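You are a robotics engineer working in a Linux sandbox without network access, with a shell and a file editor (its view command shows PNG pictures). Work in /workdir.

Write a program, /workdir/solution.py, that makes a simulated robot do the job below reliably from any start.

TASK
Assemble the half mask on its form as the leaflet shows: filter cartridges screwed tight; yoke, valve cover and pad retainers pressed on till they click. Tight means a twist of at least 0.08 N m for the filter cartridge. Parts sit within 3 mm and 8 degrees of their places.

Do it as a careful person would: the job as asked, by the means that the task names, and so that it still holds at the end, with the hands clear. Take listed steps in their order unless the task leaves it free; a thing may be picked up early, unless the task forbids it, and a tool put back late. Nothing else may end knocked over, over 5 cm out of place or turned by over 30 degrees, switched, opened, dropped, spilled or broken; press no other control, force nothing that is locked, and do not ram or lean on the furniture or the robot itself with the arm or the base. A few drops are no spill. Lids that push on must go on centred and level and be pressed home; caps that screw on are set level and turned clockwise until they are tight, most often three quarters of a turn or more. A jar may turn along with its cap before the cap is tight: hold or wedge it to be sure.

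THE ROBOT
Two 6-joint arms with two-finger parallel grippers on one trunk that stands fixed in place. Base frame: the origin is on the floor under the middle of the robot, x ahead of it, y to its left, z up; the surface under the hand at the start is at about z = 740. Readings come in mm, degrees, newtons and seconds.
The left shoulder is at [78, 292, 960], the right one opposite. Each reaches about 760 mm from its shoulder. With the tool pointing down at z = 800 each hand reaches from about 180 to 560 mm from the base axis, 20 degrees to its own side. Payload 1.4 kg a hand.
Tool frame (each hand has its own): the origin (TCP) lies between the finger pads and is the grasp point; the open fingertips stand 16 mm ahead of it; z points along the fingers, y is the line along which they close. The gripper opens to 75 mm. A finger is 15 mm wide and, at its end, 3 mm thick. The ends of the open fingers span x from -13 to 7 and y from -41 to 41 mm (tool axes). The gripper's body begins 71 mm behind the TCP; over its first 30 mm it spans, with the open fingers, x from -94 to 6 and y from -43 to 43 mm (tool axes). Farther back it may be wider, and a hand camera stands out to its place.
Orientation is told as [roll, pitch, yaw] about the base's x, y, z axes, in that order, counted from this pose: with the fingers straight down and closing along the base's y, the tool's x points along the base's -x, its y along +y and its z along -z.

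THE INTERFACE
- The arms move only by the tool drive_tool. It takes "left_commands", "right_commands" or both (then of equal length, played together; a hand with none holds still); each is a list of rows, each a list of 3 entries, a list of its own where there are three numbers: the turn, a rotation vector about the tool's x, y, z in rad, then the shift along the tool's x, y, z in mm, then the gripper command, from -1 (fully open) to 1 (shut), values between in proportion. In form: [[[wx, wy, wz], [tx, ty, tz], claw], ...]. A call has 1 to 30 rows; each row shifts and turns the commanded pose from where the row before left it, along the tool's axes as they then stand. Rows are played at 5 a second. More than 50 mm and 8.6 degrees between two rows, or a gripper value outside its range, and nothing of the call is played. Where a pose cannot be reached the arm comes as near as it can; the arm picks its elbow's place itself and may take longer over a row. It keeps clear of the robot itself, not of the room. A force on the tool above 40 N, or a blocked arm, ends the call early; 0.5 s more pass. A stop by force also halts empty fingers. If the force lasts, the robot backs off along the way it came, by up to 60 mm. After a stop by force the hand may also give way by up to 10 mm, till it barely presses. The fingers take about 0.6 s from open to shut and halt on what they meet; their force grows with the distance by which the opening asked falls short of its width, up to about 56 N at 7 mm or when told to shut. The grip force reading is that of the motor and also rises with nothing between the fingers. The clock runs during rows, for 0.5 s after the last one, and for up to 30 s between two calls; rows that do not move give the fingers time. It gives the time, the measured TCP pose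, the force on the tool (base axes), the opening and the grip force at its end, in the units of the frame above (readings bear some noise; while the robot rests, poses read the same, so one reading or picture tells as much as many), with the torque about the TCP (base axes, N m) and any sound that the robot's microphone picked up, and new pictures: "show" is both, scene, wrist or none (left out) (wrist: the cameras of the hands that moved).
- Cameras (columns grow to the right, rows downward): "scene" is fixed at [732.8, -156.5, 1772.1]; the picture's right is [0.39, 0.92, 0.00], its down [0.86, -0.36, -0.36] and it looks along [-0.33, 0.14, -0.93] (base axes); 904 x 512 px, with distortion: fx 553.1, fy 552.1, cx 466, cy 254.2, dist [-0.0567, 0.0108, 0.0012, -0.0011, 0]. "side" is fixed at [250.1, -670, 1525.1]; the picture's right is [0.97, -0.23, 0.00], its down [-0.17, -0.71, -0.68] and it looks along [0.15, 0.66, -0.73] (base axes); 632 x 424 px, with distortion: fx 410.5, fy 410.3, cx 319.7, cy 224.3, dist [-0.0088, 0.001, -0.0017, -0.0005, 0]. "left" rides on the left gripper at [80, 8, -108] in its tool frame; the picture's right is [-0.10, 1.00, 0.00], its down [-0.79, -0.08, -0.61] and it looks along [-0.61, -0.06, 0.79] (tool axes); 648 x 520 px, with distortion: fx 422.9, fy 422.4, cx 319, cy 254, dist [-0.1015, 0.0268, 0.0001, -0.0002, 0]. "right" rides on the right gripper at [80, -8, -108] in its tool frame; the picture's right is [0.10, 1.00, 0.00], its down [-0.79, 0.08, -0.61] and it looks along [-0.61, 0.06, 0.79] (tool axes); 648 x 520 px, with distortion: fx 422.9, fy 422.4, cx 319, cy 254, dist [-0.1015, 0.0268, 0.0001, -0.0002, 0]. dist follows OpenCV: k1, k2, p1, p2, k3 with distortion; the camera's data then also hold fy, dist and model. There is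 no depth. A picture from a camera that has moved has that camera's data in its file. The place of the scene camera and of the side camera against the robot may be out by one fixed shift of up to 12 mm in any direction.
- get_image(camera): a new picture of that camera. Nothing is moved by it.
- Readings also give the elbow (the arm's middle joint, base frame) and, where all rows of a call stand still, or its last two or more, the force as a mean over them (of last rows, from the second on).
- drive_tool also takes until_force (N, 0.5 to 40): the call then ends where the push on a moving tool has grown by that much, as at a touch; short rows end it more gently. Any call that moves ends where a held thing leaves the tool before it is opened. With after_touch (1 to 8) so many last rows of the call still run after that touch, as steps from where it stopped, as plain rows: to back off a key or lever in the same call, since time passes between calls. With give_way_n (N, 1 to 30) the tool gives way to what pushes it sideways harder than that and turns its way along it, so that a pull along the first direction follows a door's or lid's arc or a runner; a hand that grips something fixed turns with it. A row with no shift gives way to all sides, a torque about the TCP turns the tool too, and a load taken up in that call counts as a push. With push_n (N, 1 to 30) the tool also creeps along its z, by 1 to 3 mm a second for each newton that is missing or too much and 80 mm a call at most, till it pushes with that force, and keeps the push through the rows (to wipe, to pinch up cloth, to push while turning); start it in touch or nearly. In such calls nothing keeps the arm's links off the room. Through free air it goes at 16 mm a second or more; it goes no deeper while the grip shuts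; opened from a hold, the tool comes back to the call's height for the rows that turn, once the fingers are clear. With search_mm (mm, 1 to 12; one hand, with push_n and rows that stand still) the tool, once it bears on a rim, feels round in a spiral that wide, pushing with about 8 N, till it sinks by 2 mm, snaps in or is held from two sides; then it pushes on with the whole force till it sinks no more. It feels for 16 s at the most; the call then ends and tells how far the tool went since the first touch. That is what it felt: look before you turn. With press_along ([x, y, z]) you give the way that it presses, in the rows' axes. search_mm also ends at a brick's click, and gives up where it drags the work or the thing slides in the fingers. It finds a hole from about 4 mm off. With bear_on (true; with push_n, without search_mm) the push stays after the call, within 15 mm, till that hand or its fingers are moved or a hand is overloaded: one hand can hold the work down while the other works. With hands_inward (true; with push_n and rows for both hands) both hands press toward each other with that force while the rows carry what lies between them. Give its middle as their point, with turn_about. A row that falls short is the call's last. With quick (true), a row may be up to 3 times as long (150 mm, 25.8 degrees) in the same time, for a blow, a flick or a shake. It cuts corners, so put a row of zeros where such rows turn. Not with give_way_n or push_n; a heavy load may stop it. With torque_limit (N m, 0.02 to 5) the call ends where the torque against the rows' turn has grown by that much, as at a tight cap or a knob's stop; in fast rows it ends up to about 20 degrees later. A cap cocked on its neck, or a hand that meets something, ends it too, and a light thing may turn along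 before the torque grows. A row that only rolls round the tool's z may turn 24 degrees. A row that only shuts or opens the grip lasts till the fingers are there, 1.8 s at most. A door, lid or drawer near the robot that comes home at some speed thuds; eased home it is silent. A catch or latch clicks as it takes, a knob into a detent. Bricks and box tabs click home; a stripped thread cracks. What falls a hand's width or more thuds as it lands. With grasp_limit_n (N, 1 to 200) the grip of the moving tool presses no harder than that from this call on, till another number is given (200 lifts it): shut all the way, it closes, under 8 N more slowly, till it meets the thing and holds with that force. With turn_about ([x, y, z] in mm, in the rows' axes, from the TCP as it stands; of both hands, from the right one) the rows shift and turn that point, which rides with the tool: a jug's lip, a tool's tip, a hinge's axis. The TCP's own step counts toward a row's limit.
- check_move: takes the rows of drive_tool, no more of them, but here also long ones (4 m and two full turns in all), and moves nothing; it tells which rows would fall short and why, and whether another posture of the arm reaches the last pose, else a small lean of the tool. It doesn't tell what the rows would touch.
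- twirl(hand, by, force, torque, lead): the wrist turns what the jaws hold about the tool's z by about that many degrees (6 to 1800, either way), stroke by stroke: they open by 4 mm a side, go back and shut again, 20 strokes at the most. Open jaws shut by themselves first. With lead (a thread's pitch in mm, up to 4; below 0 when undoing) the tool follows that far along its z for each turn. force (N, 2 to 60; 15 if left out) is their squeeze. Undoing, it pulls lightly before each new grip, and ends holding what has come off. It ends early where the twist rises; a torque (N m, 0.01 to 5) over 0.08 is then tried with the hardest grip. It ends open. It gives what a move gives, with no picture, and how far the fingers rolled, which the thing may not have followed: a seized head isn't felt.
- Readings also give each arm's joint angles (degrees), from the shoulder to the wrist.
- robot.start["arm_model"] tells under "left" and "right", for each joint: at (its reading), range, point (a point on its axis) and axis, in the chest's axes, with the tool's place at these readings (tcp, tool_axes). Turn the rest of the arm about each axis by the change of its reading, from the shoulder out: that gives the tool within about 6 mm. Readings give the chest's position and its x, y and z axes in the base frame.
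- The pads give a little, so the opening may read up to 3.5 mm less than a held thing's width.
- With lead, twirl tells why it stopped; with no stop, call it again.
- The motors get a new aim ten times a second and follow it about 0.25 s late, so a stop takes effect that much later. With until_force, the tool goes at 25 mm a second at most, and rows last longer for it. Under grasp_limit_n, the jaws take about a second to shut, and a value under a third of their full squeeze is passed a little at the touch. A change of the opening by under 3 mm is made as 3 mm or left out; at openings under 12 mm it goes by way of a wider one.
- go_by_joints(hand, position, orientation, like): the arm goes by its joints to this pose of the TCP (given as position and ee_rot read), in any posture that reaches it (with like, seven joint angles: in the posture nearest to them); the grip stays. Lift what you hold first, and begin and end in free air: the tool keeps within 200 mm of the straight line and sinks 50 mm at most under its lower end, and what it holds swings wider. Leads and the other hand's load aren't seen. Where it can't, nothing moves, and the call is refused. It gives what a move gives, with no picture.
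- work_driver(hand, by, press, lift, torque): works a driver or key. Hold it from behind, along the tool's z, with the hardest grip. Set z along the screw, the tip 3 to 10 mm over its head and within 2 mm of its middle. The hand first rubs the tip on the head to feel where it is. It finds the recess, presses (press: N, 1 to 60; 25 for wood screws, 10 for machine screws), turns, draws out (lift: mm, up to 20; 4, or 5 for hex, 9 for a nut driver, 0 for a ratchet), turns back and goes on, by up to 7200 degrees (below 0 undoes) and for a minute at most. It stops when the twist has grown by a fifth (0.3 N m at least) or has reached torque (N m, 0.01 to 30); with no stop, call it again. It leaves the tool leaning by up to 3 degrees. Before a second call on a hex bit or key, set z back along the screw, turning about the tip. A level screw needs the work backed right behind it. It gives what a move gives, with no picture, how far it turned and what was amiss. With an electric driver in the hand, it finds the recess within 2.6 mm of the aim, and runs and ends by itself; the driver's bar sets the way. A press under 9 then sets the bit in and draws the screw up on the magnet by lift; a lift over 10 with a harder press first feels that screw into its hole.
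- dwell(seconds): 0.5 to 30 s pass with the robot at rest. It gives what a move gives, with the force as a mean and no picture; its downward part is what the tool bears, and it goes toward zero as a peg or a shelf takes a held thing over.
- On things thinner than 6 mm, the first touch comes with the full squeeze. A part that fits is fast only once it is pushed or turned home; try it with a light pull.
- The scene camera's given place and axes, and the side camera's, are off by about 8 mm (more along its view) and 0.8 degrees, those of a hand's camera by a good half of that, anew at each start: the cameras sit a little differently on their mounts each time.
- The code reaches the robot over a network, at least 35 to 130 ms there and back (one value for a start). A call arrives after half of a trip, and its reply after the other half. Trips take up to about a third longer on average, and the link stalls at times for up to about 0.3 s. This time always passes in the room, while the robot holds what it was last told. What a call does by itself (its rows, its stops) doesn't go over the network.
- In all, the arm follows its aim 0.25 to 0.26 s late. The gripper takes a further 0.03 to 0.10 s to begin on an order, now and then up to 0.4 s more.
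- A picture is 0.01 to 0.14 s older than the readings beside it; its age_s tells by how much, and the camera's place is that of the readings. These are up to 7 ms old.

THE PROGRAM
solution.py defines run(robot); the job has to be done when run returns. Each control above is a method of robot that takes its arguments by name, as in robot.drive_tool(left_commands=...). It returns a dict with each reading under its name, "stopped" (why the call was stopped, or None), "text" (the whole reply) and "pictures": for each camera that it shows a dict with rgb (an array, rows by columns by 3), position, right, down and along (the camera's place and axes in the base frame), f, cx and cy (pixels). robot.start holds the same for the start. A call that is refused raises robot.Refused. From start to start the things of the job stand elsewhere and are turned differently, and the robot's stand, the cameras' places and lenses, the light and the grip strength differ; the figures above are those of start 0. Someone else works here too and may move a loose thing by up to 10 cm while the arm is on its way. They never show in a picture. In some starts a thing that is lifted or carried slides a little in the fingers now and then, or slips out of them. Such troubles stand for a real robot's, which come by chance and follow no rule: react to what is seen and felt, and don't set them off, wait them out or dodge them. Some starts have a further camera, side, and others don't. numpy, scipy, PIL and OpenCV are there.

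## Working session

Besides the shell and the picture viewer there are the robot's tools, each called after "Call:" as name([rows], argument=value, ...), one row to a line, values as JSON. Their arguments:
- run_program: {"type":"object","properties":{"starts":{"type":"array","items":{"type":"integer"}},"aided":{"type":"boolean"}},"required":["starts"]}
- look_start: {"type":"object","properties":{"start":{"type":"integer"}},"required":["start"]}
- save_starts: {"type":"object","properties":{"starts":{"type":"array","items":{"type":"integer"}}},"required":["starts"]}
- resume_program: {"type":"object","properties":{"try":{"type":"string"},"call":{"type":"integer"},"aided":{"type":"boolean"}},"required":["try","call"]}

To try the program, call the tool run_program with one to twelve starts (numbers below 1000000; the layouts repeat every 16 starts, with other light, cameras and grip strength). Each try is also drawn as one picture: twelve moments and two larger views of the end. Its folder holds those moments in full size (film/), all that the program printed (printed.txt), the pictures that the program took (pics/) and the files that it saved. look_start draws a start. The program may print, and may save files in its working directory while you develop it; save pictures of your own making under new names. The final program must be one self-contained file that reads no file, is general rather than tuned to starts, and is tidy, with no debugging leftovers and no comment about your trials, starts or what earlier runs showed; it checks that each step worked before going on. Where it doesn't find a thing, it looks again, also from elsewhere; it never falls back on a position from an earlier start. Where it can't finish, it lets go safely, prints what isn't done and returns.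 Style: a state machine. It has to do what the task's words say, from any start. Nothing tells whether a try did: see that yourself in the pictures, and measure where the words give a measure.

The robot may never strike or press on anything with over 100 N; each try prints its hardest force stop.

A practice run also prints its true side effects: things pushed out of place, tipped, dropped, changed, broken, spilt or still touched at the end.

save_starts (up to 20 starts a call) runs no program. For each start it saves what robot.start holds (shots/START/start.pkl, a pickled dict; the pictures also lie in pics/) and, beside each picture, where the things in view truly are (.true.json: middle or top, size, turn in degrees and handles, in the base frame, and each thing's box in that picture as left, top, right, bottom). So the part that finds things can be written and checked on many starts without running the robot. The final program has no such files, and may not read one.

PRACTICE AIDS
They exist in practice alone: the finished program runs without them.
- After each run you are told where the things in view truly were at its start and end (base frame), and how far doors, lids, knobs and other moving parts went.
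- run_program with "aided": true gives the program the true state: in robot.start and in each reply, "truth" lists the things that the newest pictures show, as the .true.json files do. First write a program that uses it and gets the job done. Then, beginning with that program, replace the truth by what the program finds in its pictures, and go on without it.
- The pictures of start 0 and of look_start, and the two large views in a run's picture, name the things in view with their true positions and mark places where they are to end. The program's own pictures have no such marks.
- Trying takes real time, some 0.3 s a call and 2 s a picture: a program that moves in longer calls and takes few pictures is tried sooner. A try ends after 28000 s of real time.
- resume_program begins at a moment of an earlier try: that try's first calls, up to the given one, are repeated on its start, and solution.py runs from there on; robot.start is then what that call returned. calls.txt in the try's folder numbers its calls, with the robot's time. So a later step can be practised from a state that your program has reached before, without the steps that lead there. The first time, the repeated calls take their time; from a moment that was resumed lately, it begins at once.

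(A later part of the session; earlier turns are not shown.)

```bash
cd /workdir/dev; cat src/s60_arm.py src/s70_bench.py
```

```text
# ---------------------------------------------------------------- moving an arm

class Trouble(Exception):
    """A step did not work out."""


def eased(n):
    """n shares from just above 0 up to 1, slow at both ends."""
    t = np.arange(1, n + 1) / n
    return t - 0.6 * np.sin(2 * np.pi * t) / (2 * np.pi)


def between(A, B, share):
    return pose(A[:3, 3] + share * (B[:3, 3] - A[:3, 3]), A[:3, :3] @ rot(share * rotvec(A[:3, :3].T @ B[:3, :3])))


def apart(A, B):
    """Distance (mm) and angle (degrees) between two poses."""
    return np.linalg.norm(A[:3, 3] - B[:3, 3]), np.linalg.norm(rotvec(A[:3, :3].T @ B[:3, :3])) / DEG


class Arm:
    """One arm, moved in true poses: joint offsets and friction are made up for here."""

    FRICTION = np.array([0.17, 0.33, 0.17, 0.2, 0.2, 0.2])

    def __init__(self, robot, readings, room, hand):
        self.robot, self.readings, self.room, self.hand = robot, readings, room, hand
        self.aim, self.aim_doubt, self.claw = self.read, self.doubt(2.0, 0.3), -1.0
        self.mount = inv(self.read) @ Picture(robot.start["pictures"][hand]).pose
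        self.eye, self.eye_doubt = self.mount, spread(inv(self.mount), 0, 0, 5.0, 0.3)
        self.heard, self.drift, self.bias, self.settled = "", np.eye(4), np.zeros(6), 0
        self.load, self.held_width, self.shapes, self.in_hand, self.gripped = None, 0.0, [], np.eye(4), np.eye(4)

    def reading(self, name):
        return self.readings[f"{self.hand}_{name}"]

    @property
    def read(self):
        return pose(self.reading("position"), Rotation.from_euler("xyz", self.reading("ee_rot"), degrees=True).as_matrix() @ DOWN)

    @property
    def q(self):
        """The true joint angles."""
        q = joints_for(self.hand, self.read)
        return q + self.room.joint_error(self.hand, q)

    @property
    def tool(self):
        return chain(self.hand, self.q)[0]

    @property
    def width(self):
        return self.reading("grip_width")

    def slack(self, poses):
        """Degrees from the nearest joint limit at each true pose."""
        return slack(joints_for(self.hand, poses) - self.room.state[Map.OFFSETS[self.hand]])

    def call(self, control, **arguments):
        reply = getattr(self.robot, control)(**arguments)
        self.readings.update(reply)
        self.heard += reply.get("heard") or ""
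        if self.load and self.width < 0.6 * self.held_width:
            thing, self.load = self.load, None
            thing.state, self.aim, self.aim_doubt = "missing", self.read, self.doubt(10.0, 2.0)
            raise Trouble(f"the {thing.kind.name} slipped out of the fingers")
        return reply

    def play(self, aims, **options):
        """Send aims (in the motors' own terms) as rows; gives the reason of an early stop, if any."""
        rows = []
        for aim in aims:
            distance, angle = apart(self.aim, aim)
            self.aim_doubt = self.aim_doubt + self.doubt(0.1 * np.sqrt(distance), 0.008 * np.sqrt(distance))
            count = int(max(distance / 48, angle / 8.3)) + 1
            for T in [between(self.aim, aim, (k + 1) / count) for k in range(count)]:
                step, self.aim = inv(self.aim) @ T, T
                rows.append([rotvec(step).tolist(), step[:3, 3].tolist(), float(self.claw)])
        for first in range(0, len(rows), 30):
            reply = self.call("drive_tool", **{self.hand + "_commands": rows[first:first + 30]}, **options)
            stop = reply["stopped"] or next((key for key in reply if "out of reach" in key), None)
            if stop:
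                self.aim, self.aim_doubt = self.read, self.doubt(10.0, 2.0)
                return stop
        return None

    @staticmethod
    def doubt(shift, turn):
        return np.diag(np.repeat((turn * DEG, shift), 3) ** 2)

    def trim(self, q):
        """The motors' aim wanders off the sum of the rows: correct it by where the arm came to rest in free air."""
        T, axes, points = chain(self.hand, q)
        play = np.c_[axes, np.cross(axes, T[:3, 3] - points)].T * DEG * (0.1, 0.13, 0.15, 0.15, 0.15, 0.2)
        weight = np.linalg.inv(self.aim_doubt + play @ play.T + self.doubt(0.45, 0.04))
        miss = difference(self.read, T)
        miss *= min(1.0, 6 / np.sqrt(miss @ weight @ miss + 1e-9))
        self.aim = stepped(self.aim, self.aim_doubt @ weight @ miss)
        self.aim_doubt = self.aim_doubt - self.aim_doubt @ weight @ self.aim_doubt

    def leads(self, q, force, point):
        """How far (degrees) the soft joints must be led for `point` (tool frame) to push with a force."""
        T, axes, points = chain(self.hand, q)
        return np.cross(axes, apply(T, point) - points) @ force / 1000 / STIFFNESS / DEG

    def bearing(self, q):
        """The joints' lead that bears the held thing's weight."""
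        return self.leads(q, Z * self.load.kind.weight, self.in_hand[:3, 3]) if self.load else 0

    def motor_angles(self, q):
        return q - self.room.joint_error(self.hand, q - self.room.joint_error(self.hand, q))

    def motor_pose(self, angles):
        return chain(self.hand, np.clip(angles, LIMITS[:, 0] + 0.3, LIMITS[:, 1] - 0.3))[0]

    def follow(self, path, pushes=None, free=True, **options):
        """Follow true joint angles. Each joint is led by its friction while it turns, by the load, and by `pushes` (degrees).
        In free air a last rocking of the aim, within the friction, brings each joint to its place from either side."""
        now, lead, aims = joints_for(self.hand, self.read), np.zeros(6), []
        for q, push in zip(path, np.zeros_like(path) if pushes is None else pushes):
            step = self.motor_angles(q) - now
            step[np.abs(step) < 0.02] = 0
            lead, now = np.where(step == 0, lead, np.sign(step) * self.FRICTION), now + step
            aims.append(now + lead + self.bearing(q) + push)
        aims += [now + self.bearing(q) + self.FRICTION * k for k in (1, 1, -1, -1, 0)] if free else [aims[-1]] * 2
        stop = self.play([self.motor_pose(aim) for aim in aims], **options)
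        if free and not stop and slack(now) > 1:
            self.trim(now)
        return stop

    def work(self, steps, point, **options):
        """Go through (pose, force) steps, one a row, with `point` (tool frame) pushing by that force."""
        path = joints_for(self.hand, inv(self.drift) @ np.array([T for T, _ in steps]))
        if np.isnan(path).any():
            raise Trouble("a pose is out of reach")
        return self.follow(path, [self.leads(q, force, point) for q, (_, force) in zip(path, steps)], free=False, **options)

    def seen_tool(self):
        """The tool's pose as corrected by the latest picture."""
        return self.drift @ self.tool

    def load_points(self):
        """Spheres round the held thing, in the tool frame."""
        if not self.load:
            return np.zeros((0, 4))
        x, y, length, breadth, radius, _ = self.load.kind.lumps[0]
        ring = [(x + (length + radius) * np.cos(a), y + (breadth + radius) * np.sin(a), 0) for a in np.arange(12) * np.pi / 6]
        return np.c_[apply(self.in_hand, ring), np.zeros(12)]

    def line(self, start, end, speed):
        """Joint angles along the straight way between two poses, about `speed` mm a row apart."""
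        distance, angle = apart(start, end)
        return joints_for(self.hand, np.array([between(start, end, s) for s in eased(int(max(distance, 6 * angle) / speed * 1.3) + 1)]))

    def move(self, T, speed=15.0, **options):
        path = self.line(self.tool, inv(self.drift) @ T, speed)
        if np.isnan(path).any():
            raise Trouble("a pose is out of reach")
        return self.follow(path, **options)

    def jump(self, T):
        """A short move in free air, given to the joints as an absolute aim; it repeats better than rows do."""
        q = joints_for(self.hand, inv(self.drift) @ T)
        if np.isnan(q).any():
            raise Trouble("a pose is out of reach")
        wanted = self.motor_angles(q)
        aim = self.motor_pose(wanted + np.tanh((wanted - joints_for(self.hand, self.read)) / 0.3) * self.FRICTION + self.bearing(q))
        sent = stepped(aim, self.bias)
        try:
            self.call("go_by_joints", hand=self.hand, position=sent[:3, 3].tolist(), like=self.reading("joint angles"),
                      orientation=Rotation.from_matrix(sent[:3, :3] @ DOWN.T).as_euler("xyz", degrees=True).tolist())
            self.aim, self.aim_doubt = aim, self.doubt(0.6, 0.1)
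        except self.robot.Refused:
            self.move(T, speed=4)

    def settle(self, T, point=TIP, within=0.6, level=1.5, tries=8):
        """Come to rest at a pose from a little above, again and again till `point` (tool frame) is near enough to its place."""
        for _ in range(tries):
            self.jump(raised(T, 5))
            self.jump(T)
            self.settled += 1
            self.bias -= difference(self.seen_tool(), T) / min(self.settled + 0.3, 4)
            miss = apply(self.seen_tool(), point) - apply(T, point)
            if np.hypot(*miss[:2]) < within and abs(miss[2]) < level:
                return True
        return False

    def grip(self, width, **options):
        """Set the opening (mm) without moving the arm."""
        self.claw = float(np.clip(1 - 2 * width / 75.5, -1, 1))
        return self.play([self.aim] * 3, **options)

    def take(self, thing, grip, width):
        """Shut the fingers on a thing that stands between them."""
        kind, in_hand = thing.kind, inv(self.seen_tool()) @ thing.place
        self.grip(0, grasp_limit_n=kind.squeeze)
        if not (1 - kind.softness) * width - 5 < self.width < width + 4:
            raise Trouble(f"the fingers did not meet the {kind.name}")
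        in_hand[1, 3] = inv(grip)[1, 3]
        self.load, self.held_width, self.in_hand, self.gripped, thing.state = thing, self.width, in_hand, in_hand, "held"
        self.shapes = [kind.shape.squashed(in_hand[1, :3], share) for share in np.arange(1, 0.999 - kind.softness, -0.025)]

    def let_go(self, play):
        """Open by `play` mm more than the held thing's own width."""
        width, self.load = self.width / (1 - self.load.kind.softness), None
        self.grip(width + play)

    def view(self):
        """A new picture from this hand, with the joint readings that belong to it."""
        picture = Picture(self.call("get_image", camera=self.hand)["pictures"][self.hand])
        picture.hand, picture.q = self.hand, joints_for(self.hand, picture.pose @ inv(self.mount))
        if self.width > 60 and np.trace(self.eye_doubt[3:, 3:]) > 0.02:
            self.find_eye(picture)
        picture.mask_hand(self.eye, self.width)
        return picture

    def find_eye(self, picture):
        """Place the camera on the hand by the outline of the open fingers."""
        unknown = np.trace(self.eye_doubt[3:, 3:]) > 9
        fit = Fit(picture, fingers_shape(self.hand, self.width), inv(self.eye), self.eye_doubt,
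                  search=56 * unknown, reaches=(20, 12, 7, 4, 3) if unknown else (4, 3))
        if fit.score > 0.7:
            self.eye, self.eye_doubt = inv(fit.T), fit.covariance
        return fit


# ---------------------------------------------------------------- looking, reaching and carrying

class Bench:
    """The two arms at the table, with everything that is known to stand on it."""

    STAND = (0, 0, 0, 168, 435, 0, 858)
    CRUISE = 82.0

    def __init__(self, robot, kinds):
        self.robot, self.room = robot, Map()
        readings = dict(robot.start)
        self.arms = {hand: Arm(robot, readings, self.room, hand) for hand in SIDE}
        self.things, self.clutter, self.mirages = [Thing(kind, self.room) for kind in kinds], None, []

    def all(self, kind, *states):
        return [thing for thing in self.things if thing.kind is kind and (thing.state in states or not states)]

    # ---- free space

    def lumps(self, without=()):
        return np.vstack([self.STAND] + (self.clutter or []) + [t.kind.lumps_at(t.place) for t in self.things if t.standing and t not in without])

    def room_for(self, arm, poses, width, without=(), load=None):
        """Clearance (mm) of the hand, and of what it holds, at each pose. The fingertips may come down to the table."""
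        points = hand_points(arm.hand, width)
        spheres = carried(poses, points if load is None else np.vstack([points, load]))
        lumps = self.lumps(without)
        middle, size = poses[:, :2, 3].mean(0), np.ptp(poses[:, :2, 3], axis=0).max() + 260
        near = np.hypot(*(lumps[:, :2] - middle).T) < size + np.hypot(*lumps[:, 3:5].T) + lumps[:, 5]
        lumps = np.vstack([self.STAND, lumps[near]])
        gaps = np.concatenate([clearances(part, lumps).min(-1) for part in np.array_split(spheres, len(poses) // 60 + 1)])
        upper = points[:, 2] < -30
        return np.minimum(gaps, (spheres[:, :len(points)][:, upper, 2] - points[upper, 3]).min(-1) - self.room.table)

    def comfort(self, arm, poses, width, without=(), rise=30.0):
        """How well an arm takes each pose and comes down to it; below zero where it cannot."""
        above = poses.copy()
        above[:, 2, 3] += rise
        free = np.minimum(arm.slack(poses), arm.slack(above) + 1.5) - 2
        score, fit = np.full(len(poses), -99.0), free > 0
        if fit.any():
            gap = np.minimum(self.room_for(arm, poses[fit], width, without), self.room_for(arm, above[fit], width, without)) - 3
            least, roll = np.minimum(free[fit], gap * 1.5), joints_for(arm.hand, poses[fit])[:, 5]
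            score[fit] = np.where(least > 0, 1 + 14 * np.tanh(least / 14) + 4 * np.exp(-(roll / 60) ** 2), -99)
        return score

    def travel(self, arm, T, without=(), speed=40.0):
        """Go to a pose by rising, swinging over at a safe height and coming down."""
        start, load = arm.tool, arm.load_points()
        points = np.vstack([hand_points(arm.hand, arm.width), load])

        def via(end, height, inward):
            spheres = carried(end, points)
            lift = Z * max(0.0, self.room.table + height - (spheres[:, 2] - spheres[:, 3]).min())
            out = unit((end[:3, 3] - waist(arm.hand)) * (1, 1, 0))
            options = [turned(moved(end, lift - out * inward), np.cross(out, Z) * lean * DEG, end[:3, 3] + lift) for lean in (0, 15, 30)]
            options += [moved(end, lift - out * back) for back in (15, 30, 60, 100)]
            return next((V for V in options if arm.slack(V) > 0.5), None)

        best = (-np.inf, None)
        for height, inward in itertools.product((self.CRUISE, 125, 160, 200), (0, -40, 50)):
            first, last = via(start, height, inward), via(T, height, inward)
            if first is None or last is None:
                continue
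            qa, qb = joints_for(arm.hand, first), joints_for(arm.hand, last)
            over = qa + (qb - qa) * eased(int(max(apart(first, last)[0], 5 * np.abs(qb - qa).max()) / speed * 1.3) + 1)[:, None]
            up = arm.line(start, first, 25)
            path = np.vstack([up, over, arm.line(last, T, 25)])
            if np.isnan(path).any():
                continue
            poses = np.array([chain(arm.hand, q)[0] for q in path])
            if arm.slack(poses).min() < min(0, arm.slack(start) - 1, arm.slack(T) - 1):
                continue
            ends = self.room_for(arm, np.array([start, T]), arm.width, without, load)
            wanted = np.min([gap - 2 + 0.15 * np.linalg.norm(poses[:, :3, 3] - end[:3, 3], axis=1) for gap, end in zip(ends, (start, T))], 0)
            spheres = carried(poses[len(up):][:len(over)], points)
            margin = min((self.room_for(arm, poses, arm.width, without, load) - np.minimum(wanted, 22)).min(),
                         (spheres[..., 2] - spheres[..., 3]).min() - self.room.table - self.CRUISE + 10)
            best = max(best, (margin, path), key=lambda option: option[0])
            if margin >= 0:
                break
        if best[0] < -8:
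            raise Trouble("there is no free way")
        arm.drift, arm.settled = np.eye(4), 0
        stop = arm.follow(best[1])
        if stop:
            raise Trouble(f"the arm was stopped: {stop}")

    def approach(self, arm, T, height):
        """Travel to a height over a pose, or as near to that height as the arm reaches."""
        heights = [h for h in np.linspace(height, min(height, 20), 8) if arm.slack(raised(T, h)) > 0.5]
        if not heights:
            raise Trouble("a pose is out of reach")
        self.travel(arm, raised(T, heights[0]))

    def back_off(self, arm):
        """Rise from whatever the hand may touch."""
        arm.drift = np.eye(4)
        heights = [h for h in (30, 20, 10) if arm.slack(raised(arm.tool, h)) > 0]
        if heights and arm.tool[2, 3] < self.room.table + 150:
            arm.move(raised(arm.tool, heights[0]), speed=6)

    def park(self, arm, aside=390):
        T = pose((225, aside * SIDE[arm.hand], 960), leaning(0, 5))
        if apart(arm.tool, T)[0] > 25:
            self.travel(arm, T)

    def use(self, arm):
        """An arm, with the other one out of its way."""
        self.park(next(other for other in self.arms.values() if other is not arm))
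        return arm

    def nearest_arm(self, point):
        return self.arms["left" if point[1] > 0 else "right"]

    def look_at(self, arm, point, turn=0.0, distance=300.0):
        """Bring a hand's camera to face a point from about that far, and take a picture; None if it cannot."""
        bearing = bearing_of(point - waist(arm.hand))
        options = [(leaning(bearing + turn * k, tilt), distance * far) for far in (1, 1.2, 1.5) for k in (1, 0.5, 0) for tilt in (5, 15, 25, -10, -25)]
        poses = np.array([pose(point - R @ (arm.eye[:3, 3] + far * np.array([-0.45, 0, 0.89])), R) for R, far in options])
        usable = (arm.slack(poses) > 6) & (self.room_for(arm, poses, 75) > 25) & (poses[:, 2, 3] > self.room.table + 95)
        if not usable.any():
            return None
        self.use(arm).grip(75)
        self.travel(arm, poses[usable.argmax()])
        return arm.view()

    # ---- sight

    def hiders(self, view, arm, thing, T):
        """Other things that may stand between the camera and a thing at T (camera frame)."""
        back = inv(arm.seen_tool() @ view.tool)
        others = [(t.kind, back @ t.place) for t in self.things if t is not thing and t.standing and t.kind.shape.solids]
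        if arm.load and arm.load is not thing:
            others.append((arm.load.kind, inv(view.tool) @ arm.in_hand))

        def in_the_way(kind, place):
            (a, ra), (b, rb) = [(apply(P, Z * k.height / 2), np.hypot(k.radius, k.height / 2)) for k, P in ((kind, place), (thing.kind, T))]
            da, db = np.linalg.norm(a), np.linalg.norm(b)
            return da - ra < db + rb and np.arccos(np.clip(a @ b / da / db, -1, 1)) < ra / da + rb / db

        return [(kind.shape, place) for kind, place in others if in_the_way(kind, place)]

    def fit(self, arm, view, thing, turn=0.0):
        """Fit a standing thing in a hand's picture, near where the map has it."""
        T, S, _ = self.room.predict(view, thing.slot)
        search = int(np.clip(3 * np.sqrt(S[3, 3] + S[4, 4]) * view.focal[0] / max(T[2, 3], 60), 6, 70))
        hiders, fits = self.hiders(view, arm, thing, T), []
        for reaches in ((7, 4, 3), (22, 16, 11, 7, 4, 3))[:1 + (search > 25)]:
            fits.append(Fit(view, thing.kind.shape, T @ upright((0, 0, 0), turn), S, search, hiders, reaches=reaches))
            if fits[0].score > 0.82:
                break
        return max(fits, key=lambda fit: fit.score)

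    def see(self, arm, view, thing):
        """A good fit of a standing thing, which also corrects the map and the arm's drift; else None."""
        fit = self.fit(arm, view, thing)
        if fit.score < (0.42 if thing.state == "fixed" else 0.55) or fit.count < 20 or fit.surprise > 6:
            return None
        self.room.learn(view, thing.slot, fit)
        arm.drift = thing.place @ inv(fit.T) @ inv(self.room.camera(view))
        return fit

    def see_anew(self, arm, view, thing):
        """See a loose thing that may have been shifted a little, or whose turn may have been misjudged."""
        thing.loosen(4)
        if thing.kind.period and self.fit(arm, view, thing).score < 0.62:
            place = thing.place
            thing.stands(place, 10)
            scores = {}
            for turn in sorted(np.arange(-thing.kind.period / 2, thing.kind.period / 2, 15), key=lambda turn: (abs(wrap(turn, 90)) > 20, abs(turn))):
                scores[turn] = self.fit(arm, view, thing, turn).score
                if scores[turn] > 0.68:
                    break
            thing.stands(place @ upright((0, 0, 0), max(scores, key=scores.get)), 10)
        return self.see(arm, view, thing)

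    def see_all(self, arm, view):
        """See whatever stands well inside a picture, the largest first; gives the things that were seen."""
        found = []
        for thing in sorted((t for t in self.things if t.standing and t.kind is not LEAFLET), key=lambda t: -t.kind.radius):
            seen = apply(inv(self.room.camera(view)) @ thing.place, circle(0.7 * thing.kind.radius, 0))
            if view.shows(seen).mean() > 0.7 and seen[:, 2].mean() < 450 and self.see(arm, view, thing):
                found.append(thing)
        return found

    def see_load(self, arm, view):
        """Fit the held thing, which tells how it lies in the hand. A slip makes for a wider search."""
        kind, back = arm.load.kind, inv(view.tool)
        hiders, best = self.hiders(view, arm, arm.load, back @ arm.in_hand), None
        for guess, shift, turn in ((arm.gripped, 0.7, 2), (arm.in_hand, 2, 5), (arm.in_hand, 5, 10)):
            T = back @ guess
            S = spread(T, shift, np.multiply((1, 1, bool(kind.period)), turn))
            fits = [Fit(view, shape, T, S, int(7 * shift), hiders, back @ arm.in_hand, (7, 4, 3) if shift < 1 else (12, 8, 5, 3)) for shape in arm.shapes]
            fit, shape = max(zip(fits, arm.shapes), key=lambda pair: pair[0].score)
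            if fit.count >= 15 and fit.score > (best.score + 0.06 if best else 0.5):
                best, arm.shapes = fit, [shape]
                if shift > 1:
                    arm.gripped = view.tool @ fit.T
            if best and best.score > 0.62 and best.surprise < 3:
                break
        if best:
            arm.in_hand = view.tool @ best.T
        return best

    # ---- finding

    def pictures(self):
        """Ever more pictures of the table: the scene camera's with the arms here and there, then the hands'."""
        for aside in (390, 170):
            for arm in self.arms.values():
                self.park(arm, aside)
            picture = Picture(self.robot.get_image(camera="scene")["pictures"]["scene"])
            picture.pose = stepped(picture.pose, self.room.state[Map.SCENE])
            for arm in self.arms.values():
                picture.mask_balls(arm_balls(arm.hand, arm.q, arm.width))
            yield picture
        for y, x in itertools.product((420, 140, -140, -420), (360, 620)):
            view = self.look_at(self.nearest_arm((x, y)), np.array([x, y, self.room.table]), distance=380)
            if view:
                view.pose = self.room.camera(view)
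                yield view

    def survey(self, needed):
        """Find the things that are not fixed yet; look on from elsewhere while one of the `needed` kinds is short."""
        sought, sightings, first = [t for t in self.things if t.state in ("missing", "loose")], [], None
        kinds = list(dict.fromkeys(t.kind for t in sought))
        for count, picture in enumerate(self.pictures()):
            survey = Survey(picture, self.room.table)
            sightings = distinct(sightings + [s for s in survey.find(kinds) if self.believable(s)])
            first = first or survey
            sure = [s.kind for s in sightings if s.score > (0.45, 0.3, 0.25)[min(count, 2)]]
            if all(sure.count(kind) >= sum(t.kind is kind for t in sought) for kind in (kinds if count == 0 else needed)):
                break
        for kind in kinds:
            things = [t for t in sought if t.kind is kind]
            self.assign(things, [s for s in sightings if s.kind is kind][:len(things)])
        if self.clutter is None:
            self.clutter = first.clutter([t for t in self.things if t.standing])

    def believable(self, sighting):
        at = sighting.place[:3, 3]
        fixtures = [t for t in self.things if t.state == "fixed" and t.kind in (FORM, LEAFLET)]
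        return not any(covers(t.kind, t.place, at) for t in fixtures) and \
            sum(kind is sighting.kind and np.linalg.norm(spot - at) < 25 for kind, spot in self.mirages) < 2

    def assign(self, things, sightings):
        """Things that are sighted where the map has them stay; the others take the remaining sightings."""
        for thing in list(things):
            same = [s for s in sightings if thing.standing and apart(s.place, thing.place)[0] < 12]
            if same:
                things.remove(thing)
                sightings.remove(same[0])
        for thing, sighting in itertools.zip_longest(things, sightings):
            if sighting is None:
                thing.state = "missing"
            else:
                by_hand = sighting.picture.tool is not None
                thing.stands(sighting.place, 12 if by_hand else 4, state="fixed" if thing.kind in (FORM, LEAFLET) else "loose")
                if not by_hand:
                    self.room.tie_to_scene(thing.slot, sighting.picture.pose)
```

```bash
cd /workdir/dev; cat src/s10_math.py src/s20_shape.py src/s25_parts.py
```

```text
import collections
import enum
import itertools

import cv2
import numpy as np
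from scipy import ndimage
from scipy.spatial.transform import Rotation

# ---------------------------------------------------------------- rigid poses (4 x 4, mm)

X, Y, Z = np.eye(3)
DOWN = np.diag([-1.0, 1.0, -1.0])
DEG = np.pi / 180


def unit(v):
    return v / (np.linalg.norm(v, axis=-1, keepdims=True) + 1e-12)


def rot(vector):
    return cv2.Rodrigues(np.array(vector, float))[0]


def rotvec(matrix):
    return Rotation.from_matrix(matrix[:3, :3]).as_rotvec()


def pose(at=(0, 0, 0), turn=np.eye(3)):
    T = np.eye(4)
    T[:3, :3], T[:3, 3] = turn, at
    return T


def upright(at, yaw=0.0):
    return pose(at, rot(Z * yaw * DEG))


def inv(T):
    return pose(-T[:3, :3].T @ T[:3, 3], T[:3, :3].T)


def apply(T, points):
    return np.asarray(points, float) @ T[:3, :3].T + T[:3, 3]


def moved(T, shift):
    return pose(T[:3, 3] + shift, T[:3, :3])


def turned(T, vector, about):
    R = rot(vector)
    return pose(about + R @ (T[:3, 3] - about), R @ T[:3, :3])


def yaw_of(T):
    return np.arctan2(T[1, 0] - T[0, 1], T[0, 0] + T[1, 1]) / DEG


def bearing_of(v):
    return np.arctan2(v[1], v[0]) / DEG


def lean_of(T):
    return np.arccos(np.clip(T[2, 2], -1, 1)) / DEG


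def wrap(angle, period=360.0):
    return (angle + period / 2) % period - period / 2


def skew(v):
    return np.array([[0, -v[2], v[1]], [v[2], 0, -v[0]], [-v[1], v[0], 0]])


def nearest_rotation(matrix):
    u, _, vt = np.linalg.svd(matrix)
    return u @ vt


def swing(a, b):
    """Rotation vector of the shortest turn from direction a to direction b."""
    axis = np.cross(a, b)
    return unit(axis) * np.arctan2(np.linalg.norm(axis), a @ b)


# ---------------------------------------------------------------- edge models

# How the colour changes on leaving a material across its outline (weights on R, G, B).
HUES = {
    "any": (0, 0, 0),
    "dark": (0.33, 0.33, 0.33),
    "light": (-0.33, -0.33, -0.33),
    "yellow": (-0.4, -0.3, 0.9),
    "orange": (-0.9, 0.3, 0.5),
    "blue": (1.1, 0.0, -0.9),
    "teal": (1.3, -0.3, -0.9),
    "magenta": (-0.5, 1.1, -0.3),
    "wood": (-0.9, 0.1, 0.7),
    "grey": (-1.0, 2.0, -1.0),
}
HUE_NAMES = list(HUES)
HUE_WEIGHTS = np.array(list(HUES.values()), np.float32)


class Shape:
    """A rigid body as sharp edges, curved surfaces (for outlines) and solids (for hiding)."""

    def __init__(self):
        self.edges, self.surfaces, self.solids = [], [], []

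    def edge(self, points, tangents, face_a, face_b, hue, out=None, weight=1.0):
        """An edge between two faces; with `out` its hue holds even where both faces show."""
        painted = out is not None
        columns = [points, tangents, face_a, face_b, out if painted else np.add(face_a, face_b)]
        columns = [np.broadcast_to(np.asarray(c, float), np.shape(points)) for c in columns]
        self.edges.append((np.stack(columns, 1), HUE_NAMES.index(hue), painted, weight))

    def ring(self, radius, z, face_a, face_b, hue, at=(0, 0), out=None, weight=1.0):
        """A level circle; its faces and `out` are given as (radial, upward) directions."""
        angle = np.linspace(0, 2 * np.pi, max(12, int(radius * 3.2)), endpoint=False)
        radial = np.c_[np.cos(angle), np.sin(angle), 0 * angle]
        a, b, out = [d and unit(radial * d[0] + Z * d[1]) for d in (face_a, face_b, out)]
        self.edge(radial * radius + (*at, z), np.cross(Z, radial), a, b, hue, out, weight)

    def line(self, start, end, face_a, face_b, hue, out=None, weight=1.0, step=1.8):
        start, end = np.array(start, float), np.array(end, float)
        n = max(2, int(np.linalg.norm(end - start) / step))
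        points = start + (end - start) * (np.arange(n)[:, None] + 0.75) / (n + 0.5)
        self.edge(points, unit(end - start), face_a, face_b, hue, out, weight)

    def surface(self, grid, hue, weight=1.0):
        """A smooth surface as closed rings, from the bottom up, each anticlockwise."""
        around = np.roll(grid, -1, 1) - np.roll(grid, 1, 1)
        normals = unit(np.cross(around, np.gradient(grid, axis=0)))
        self.surfaces.append((grid, normals, HUE_NAMES.index(hue), weight))

    def wall(self, radius, z0, z1, hue, at=(0, 0), weight=1.0):
        angle = np.linspace(0, 2 * np.pi, 72, endpoint=False)
        heights = np.linspace(z0 + 0.6, z1 - 0.6, max(2, int((z1 - z0) / 1.6)))
        x, y = at[0] + radius * np.cos(angle), at[1] + radius * np.sin(angle)
        self.surface(np.array([np.c_[x, y, 0 * x + z] for z in heights]), hue, weight)

    def tube(self, outer, z0, z1, at=(0, 0), inner=0.0):
        def inside(p):
            r = np.hypot(p[..., 0] - at[0], p[..., 1] - at[1])
            return (r < outer - 0.25) & (r >= inner + 0.25 * (inner > 0)) & (p[..., 2] > z0 + 0.25) & (p[..., 2] < z1 - 0.25)
        self.solids.append(inside)

    def block(self, low, high):
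        low, high = np.add(low, 0.25), np.add(high, -0.25)
        self.solids.append(lambda p: ((p > low) & (p < high)).all(-1))

    def box(self, low, high, hue, weight=1.0, step=1.8, solid=True):
        ends = np.array([low, high], float)
        for k in range(3):
            i, j = (k + 1) % 3, (k + 2) % 3
            for a, b in itertools.product((0, 1), repeat=2):
                line = ends.copy()
                line[:, i], line[:, j] = ends[a, i], ends[b, j]
                faces = np.eye(3)[i] * (2 * a - 1), np.eye(3)[j] * (2 * b - 1)
                self.line(*line, *faces, hue, weight=weight, step=step)
        if solid:
            self.block(low, high)

    def squashed(self, along, share):
        """This shape, shrunk to `share` of its size along a direction."""
        shape, M = Shape(), np.eye(3) + (share - 1) * np.outer(along, along)
        back = np.linalg.inv(M)
        shape.solids = [lambda p, inside=inside: inside(p @ back) for inside in self.solids]
        shape.edges = [(np.concatenate([data[:, :1] @ M, unit(data[:, 1:2] @ M), unit(data[:, 2:] @ back)], 1), *rest) for data, *rest in self.edges]
        shape.surfaces = [(grid @ M, unit(normals @ back), *rest) for grid, normals, *rest in self.surfaces]
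        return shape

    def hides(self, points, eye, reach=np.geomspace(0.7, 130, 44)):
        """Which of the points this shape hides from the eye (with a negative reach: lies behind)."""
        samples = points[:, None] + unit(eye - points)[:, None] * reach[:, None]
        hidden = np.zeros(len(points), bool)
        for inside in self.solids:
            hidden[~hidden] = inside(samples[~hidden]).any(1)
        return hidden

    def seen_from(self, eye):
        """Visible edge points: places, outward normals across the view, hues and weights."""
        found = []
        for data, hue, painted, weight in self.edges:
            point, tangent, face_a, face_b, out = data.transpose(1, 0, 2)
            view = unit(eye - point)
            a, b = (face_a * view).sum(1), (face_b * view).sum(1)
            normal = np.cross(tangent, view)
            keep = (np.maximum(a, b) > 0.03) & (np.linalg.norm(normal, axis=1) > 0.15)
            normal = unit(normal) * np.sign((normal * out).sum(1))[:, None]
            outline = painted | (np.minimum(a, b) < 0)
            weights = weight * np.where(outline, 1.0, (0.25 if hue else 0.5) * (np.minimum(a, b) > 0.15))
            if hue and not painted:
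                backed = outline & self.hides(point + 0.7 * normal, eye, -np.geomspace(1.5, 90, 24))
                outline, weights = outline & ~backed, np.where(backed, 0.3, 1.0) * weights
            keep &= weights > 0
            found.append((point[keep], normal[keep], (hue * outline)[keep], weights[keep]))
        for grid, normals, hue, weight in self.surfaces:
            facing = (normals * (eye - grid)).sum(-1)
            for axis in (0, 1):
                after = np.roll(facing, -1, axis)
                crossing = facing * after < 0
                if axis == 0:
                    crossing[-1] = False
                share = (facing[crossing] / (facing - after)[crossing])[:, None]
                point, normal = [v[crossing] * (1 - share) + np.roll(v, -1, axis)[crossing] * share for v in (grid, normals)]
                n = len(point)
                found.append((point, unit(normal), np.full(n, hue), np.full(n, weight)))
        columns = [np.concatenate(c) for c in zip(*found)]
        shown = ~self.hides(columns[0], eye)
        return [c[shown] for c in columns]



# ---------------------------------------------------------------- the parts (origin under the middle, mm)

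PORTS = {"left": (2.0, 40.0), "right": (2.0, -40.0), "chin": (-40.0, 0.0)}
LUG = (41.0, 0.0)
PLATE = np.array([95.0, 85.0, 10.0])
UPSLOPE = np.array([0.485, 0.0, 0.875])


def egg(length, width):
    t = np.linspace(0, 2 * np.pi, 96, endpoint=False)
    return np.c_[length * np.cos(t), width * np.sin(t) * (1 - 0.258 * np.cos(t))]


def loft(shape, base, scales, heights):
    """Adds a solid whose sections are scaled copies of `base`, and gives its rings."""
    angles, radii = np.arctan2(base[:, 1], base[:, 0]), np.hypot(*base.T)

    def inside(p):
        limit = np.interp(np.arctan2(p[..., 1], p[..., 0]), angles, radii, period=2 * np.pi)
        return np.hypot(p[..., 0], p[..., 1]) < limit * np.interp(p[..., 2] + 0.5, heights, scales, left=0, right=0) - 0.6

    shape.solids.append(inside)
    return np.array([np.c_[base * k, np.full(len(base), z)] for k, z in zip(scales, heights)])


def dome(shape, base, foot, height, squareness):
    t = np.linspace(0, 1.45, 16)
    return loft(shape, base, np.cos(t) ** squareness[0], foot + height * np.sin(t) ** squareness[1])


def seam(shape, ring, hue, out):
    tangents = unit(np.roll(ring, -1, 0) - np.roll(ring, 1, 0))
    face = unit(np.cross(tangents, Z) + 0.12 * Z)
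    shape.edge(ring, tangents, face, face, hue, out)


def facepiece_shape():
    shape, base, u = Shape(), egg(67.2, 57.16), np.linspace(0, 1, 14)
    skirt = loft(shape, base, 1 - 0.111 * u + 0.11 * u * (1 - u), 41.1 * u)
    shape.surface(skirt[1:], "teal")
    seam(shape, skirt[-1], "teal", Z)
    shape.surface(dome(shape, 0.889 * base, 41.1, 14.3, (0.3, 1.15)), "any", weight=0.4)
    for at in PORTS.values():
        shape.tube(19, 30, 58.6, at)
        shape.tube(15, 40, 62.8, at)
        shape.tube(15, 40, 66.6, at, inner=11.25)
        shape.ring(9.48, 62.8, (0, 1), (0, 1), "dark", at, out=(1, 0))
        shape.ring(11.25, 67, (0, 1), (-1, 0), "dark", at, out=(1, 0))
        shape.ring(14.86, 66.5, (0, 1), (1, 0), "any", at)
        shape.ring(18.98, 58.6, (0, 1), (1, 0), "any", at)
        shape.wall(15.36, 62, 66, "any", at)
        shape.wall(18.98, 46, 58.6, "any", at)
        for (along, across), end, side in itertools.product(((X, Y), (Y, X)), (-1, 1), (-1, 1)):
            middle = np.array([*at, 63.0]) + across * side * 1.24
            shape.line(middle + along * end * 2.3, middle + along * end * 9, Z, Z, "dark", out=-across * side)
    shape.box((LUG[0] - 3.26, -7.73, 45), (LUG[0] + 3.26, 7.73, 62.1), "any", weight=1.5)
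    return shape


def form_shape():
    shape = Shape()
    shape.box((-94.8, -85, 0.6), (94.8, 85, PLATE[2]), "dark", step=4)
    rings = dome(shape, egg(61.8, 51.4) + (0.6, 0), PLATE[2], 35.5, (0.39, 0.73))
    shape.surface(rings, "wood")
    seam(shape, rings[0], "wood", -Z)
    return shape


def leaflet_shape():
    """A card that leans back from its lower edge."""
    shape, face = Shape(), np.cross(UPSLOPE, Y)
    shape.line(-210 * Y, 210 * Y, face, face, "grey", out=-UPSLOPE, step=6)
    for side in (-Y, Y):
        shape.line(210 * side, 210 * side + 200 * UPSLOPE, face, face, "any", out=side, step=6)
    return shape


def valve_shape(hue):
    shape = Shape()
    shape.tube(10.5, 0, 0.9)
    shape.tube(4.4, 0, 15.2)
    shape.ring(10.5, 0, (1, 0), (0, -1), hue)
    shape.ring(10.5, 0.9, (1, 0), (0, 1), hue)
    shape.wall(4.5, 3, 14.6, "any")
    shape.ring(4.2, 15.2, (1, 0), (0, 1), "any")
    return shape


def can_shape(radius, height, bevel, hue, rings=()):
    shape = Shape()
    shape.tube(radius, 0, height - bevel)
    shape.wall(radius, 0, height - 2 * bevel, hue)
    shape.ring(radius, 0, (1, 0), (0, -1), hue)
    shape.ring(radius - bevel, height - bevel, (1, 0), (0, 1), hue)
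    for inner in rings:
        shape.ring(inner, height, (0, 1), (0, 1), "any", out=(1, 0), weight=0.5)
    return shape


def cartridge_shape():
    shape = Shape()
    shape.tube(18, 0, 11)
    shape.tube(26.2, 10.3, 32)
    shape.tube(28.5, 25, 30)
    shape.tube(26.2, 10.3, 35.7, inner=23)
    shape.ring(20.95, 32, (0, 1), (0, 1), "dark", out=(1, 0))
    shape.ring(23, 36, (0, 1), (-1, 0), "dark", out=(1, 0))
    shape.ring(26.1, 35.6, (0, 1), (1, 0), "any")
    shape.ring(28.9, 30.7, (0, 1), (1, 0), "grey", weight=0.4)
    shape.ring(26.2, 12.4, (1, 0), (1, 0), "magenta", out=(0, -1))
    shape.ring(26.2, 23.2, (1, 0), (1, 0), "magenta", out=(0, 1))
    shape.wall(26.25, 12.4, 23.2, "magenta")
    shape.ring(26.5, 10.3, (1, 0), (0, -1), "any", weight=0.5)
    shape.ring(18, 0, (1, 0), (0, -1), "any", weight=0.4)
    return shape


def yoke_shape():
    shape = Shape()
    for middle, half, hole, foot in ((0, (12.1, 7.33), (8.4, 3.76), 0), (-41, (5, 9.92), (1.94, 6.95), 2.3), (41, (5, 9.92), (1.94, 6.95), 2.3)):
        low, high = (middle - half[0], -half[1], foot), (middle + half[0], half[1], 12.05)
        shape.box(low, high, "dark")
        corners = [np.array([middle + i * hole[0], j * hole[1], 12.05]) for i, j in ((-1, -1), (1, -1), (1, 1), (-1, 1))]
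        for a, b in zip(corners, corners[1:] + corners[:1]):
            inward = np.cross(Z, unit(b - a))
            shape.line(a, b, Z, inward, "light", out=inward, weight=0.7)
    for end, side, (z, face) in itertools.product((-1, 1), (-1, 1), ((2.7, -Z), (12.0, Z))):
        shape.line((12.1 * end, 5.74 * side, z), (36 * end, 5.74 * side, z), side * Y, face, "dark")
    shape.block((-37, -5.74, 2.7), (37, 5.74, 12))
    return shape


# ---------------------------------------------------------------- the hand (tool frame, mm)

SIDE = {"left": 1.0, "right": -1.0}
TIP = np.array([7.0, 0.0, 16.0])


def finger_corners(width, side):
    """A finger's corners: outer edge from the base to the tip, then the pad's far edge back to the base."""
    corners = np.array([[7, 24.1, -60], [7.08, 24.08, -51], [7, 7.39, -10.66], [7, 2.69, 16],
                        [7, -0.2, 16], [-6.4, -0.14, 16], [-62.15, 2.26, -50], [-70, 3, -60], [7, 2.7, -60]])
    corners[:, 1] = side * (width / 2 + corners[:, 1])
    return corners


def fingers_shape(hand, width):
    """The outline of the open fingers, by which a hand's camera finds its own place."""
    shape = Shape()
    for side in (-1, 1):
        c = finger_corners(width, side)
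        for a, b, share, out in ((2, 1, 0.8, Y), (3, 2, 1, Y), (4, 5, 1, -Y), (5, 6, 0.6, -Y)):
            shape.line(c[a], c[a] + share * (c[b] - c[a]), X, X, "dark", out=out * side, step=1.2)
        shape.line(c[3], c[4], X, X, "dark", out=Z)
    carrier = [(6.5, SIDE[hand] * (width / 2 - inward), -62.08) for inward in (33, 20)]
    shape.line(*carrier, X, X, "dark", out=Z, step=1.2)
    return shape
```

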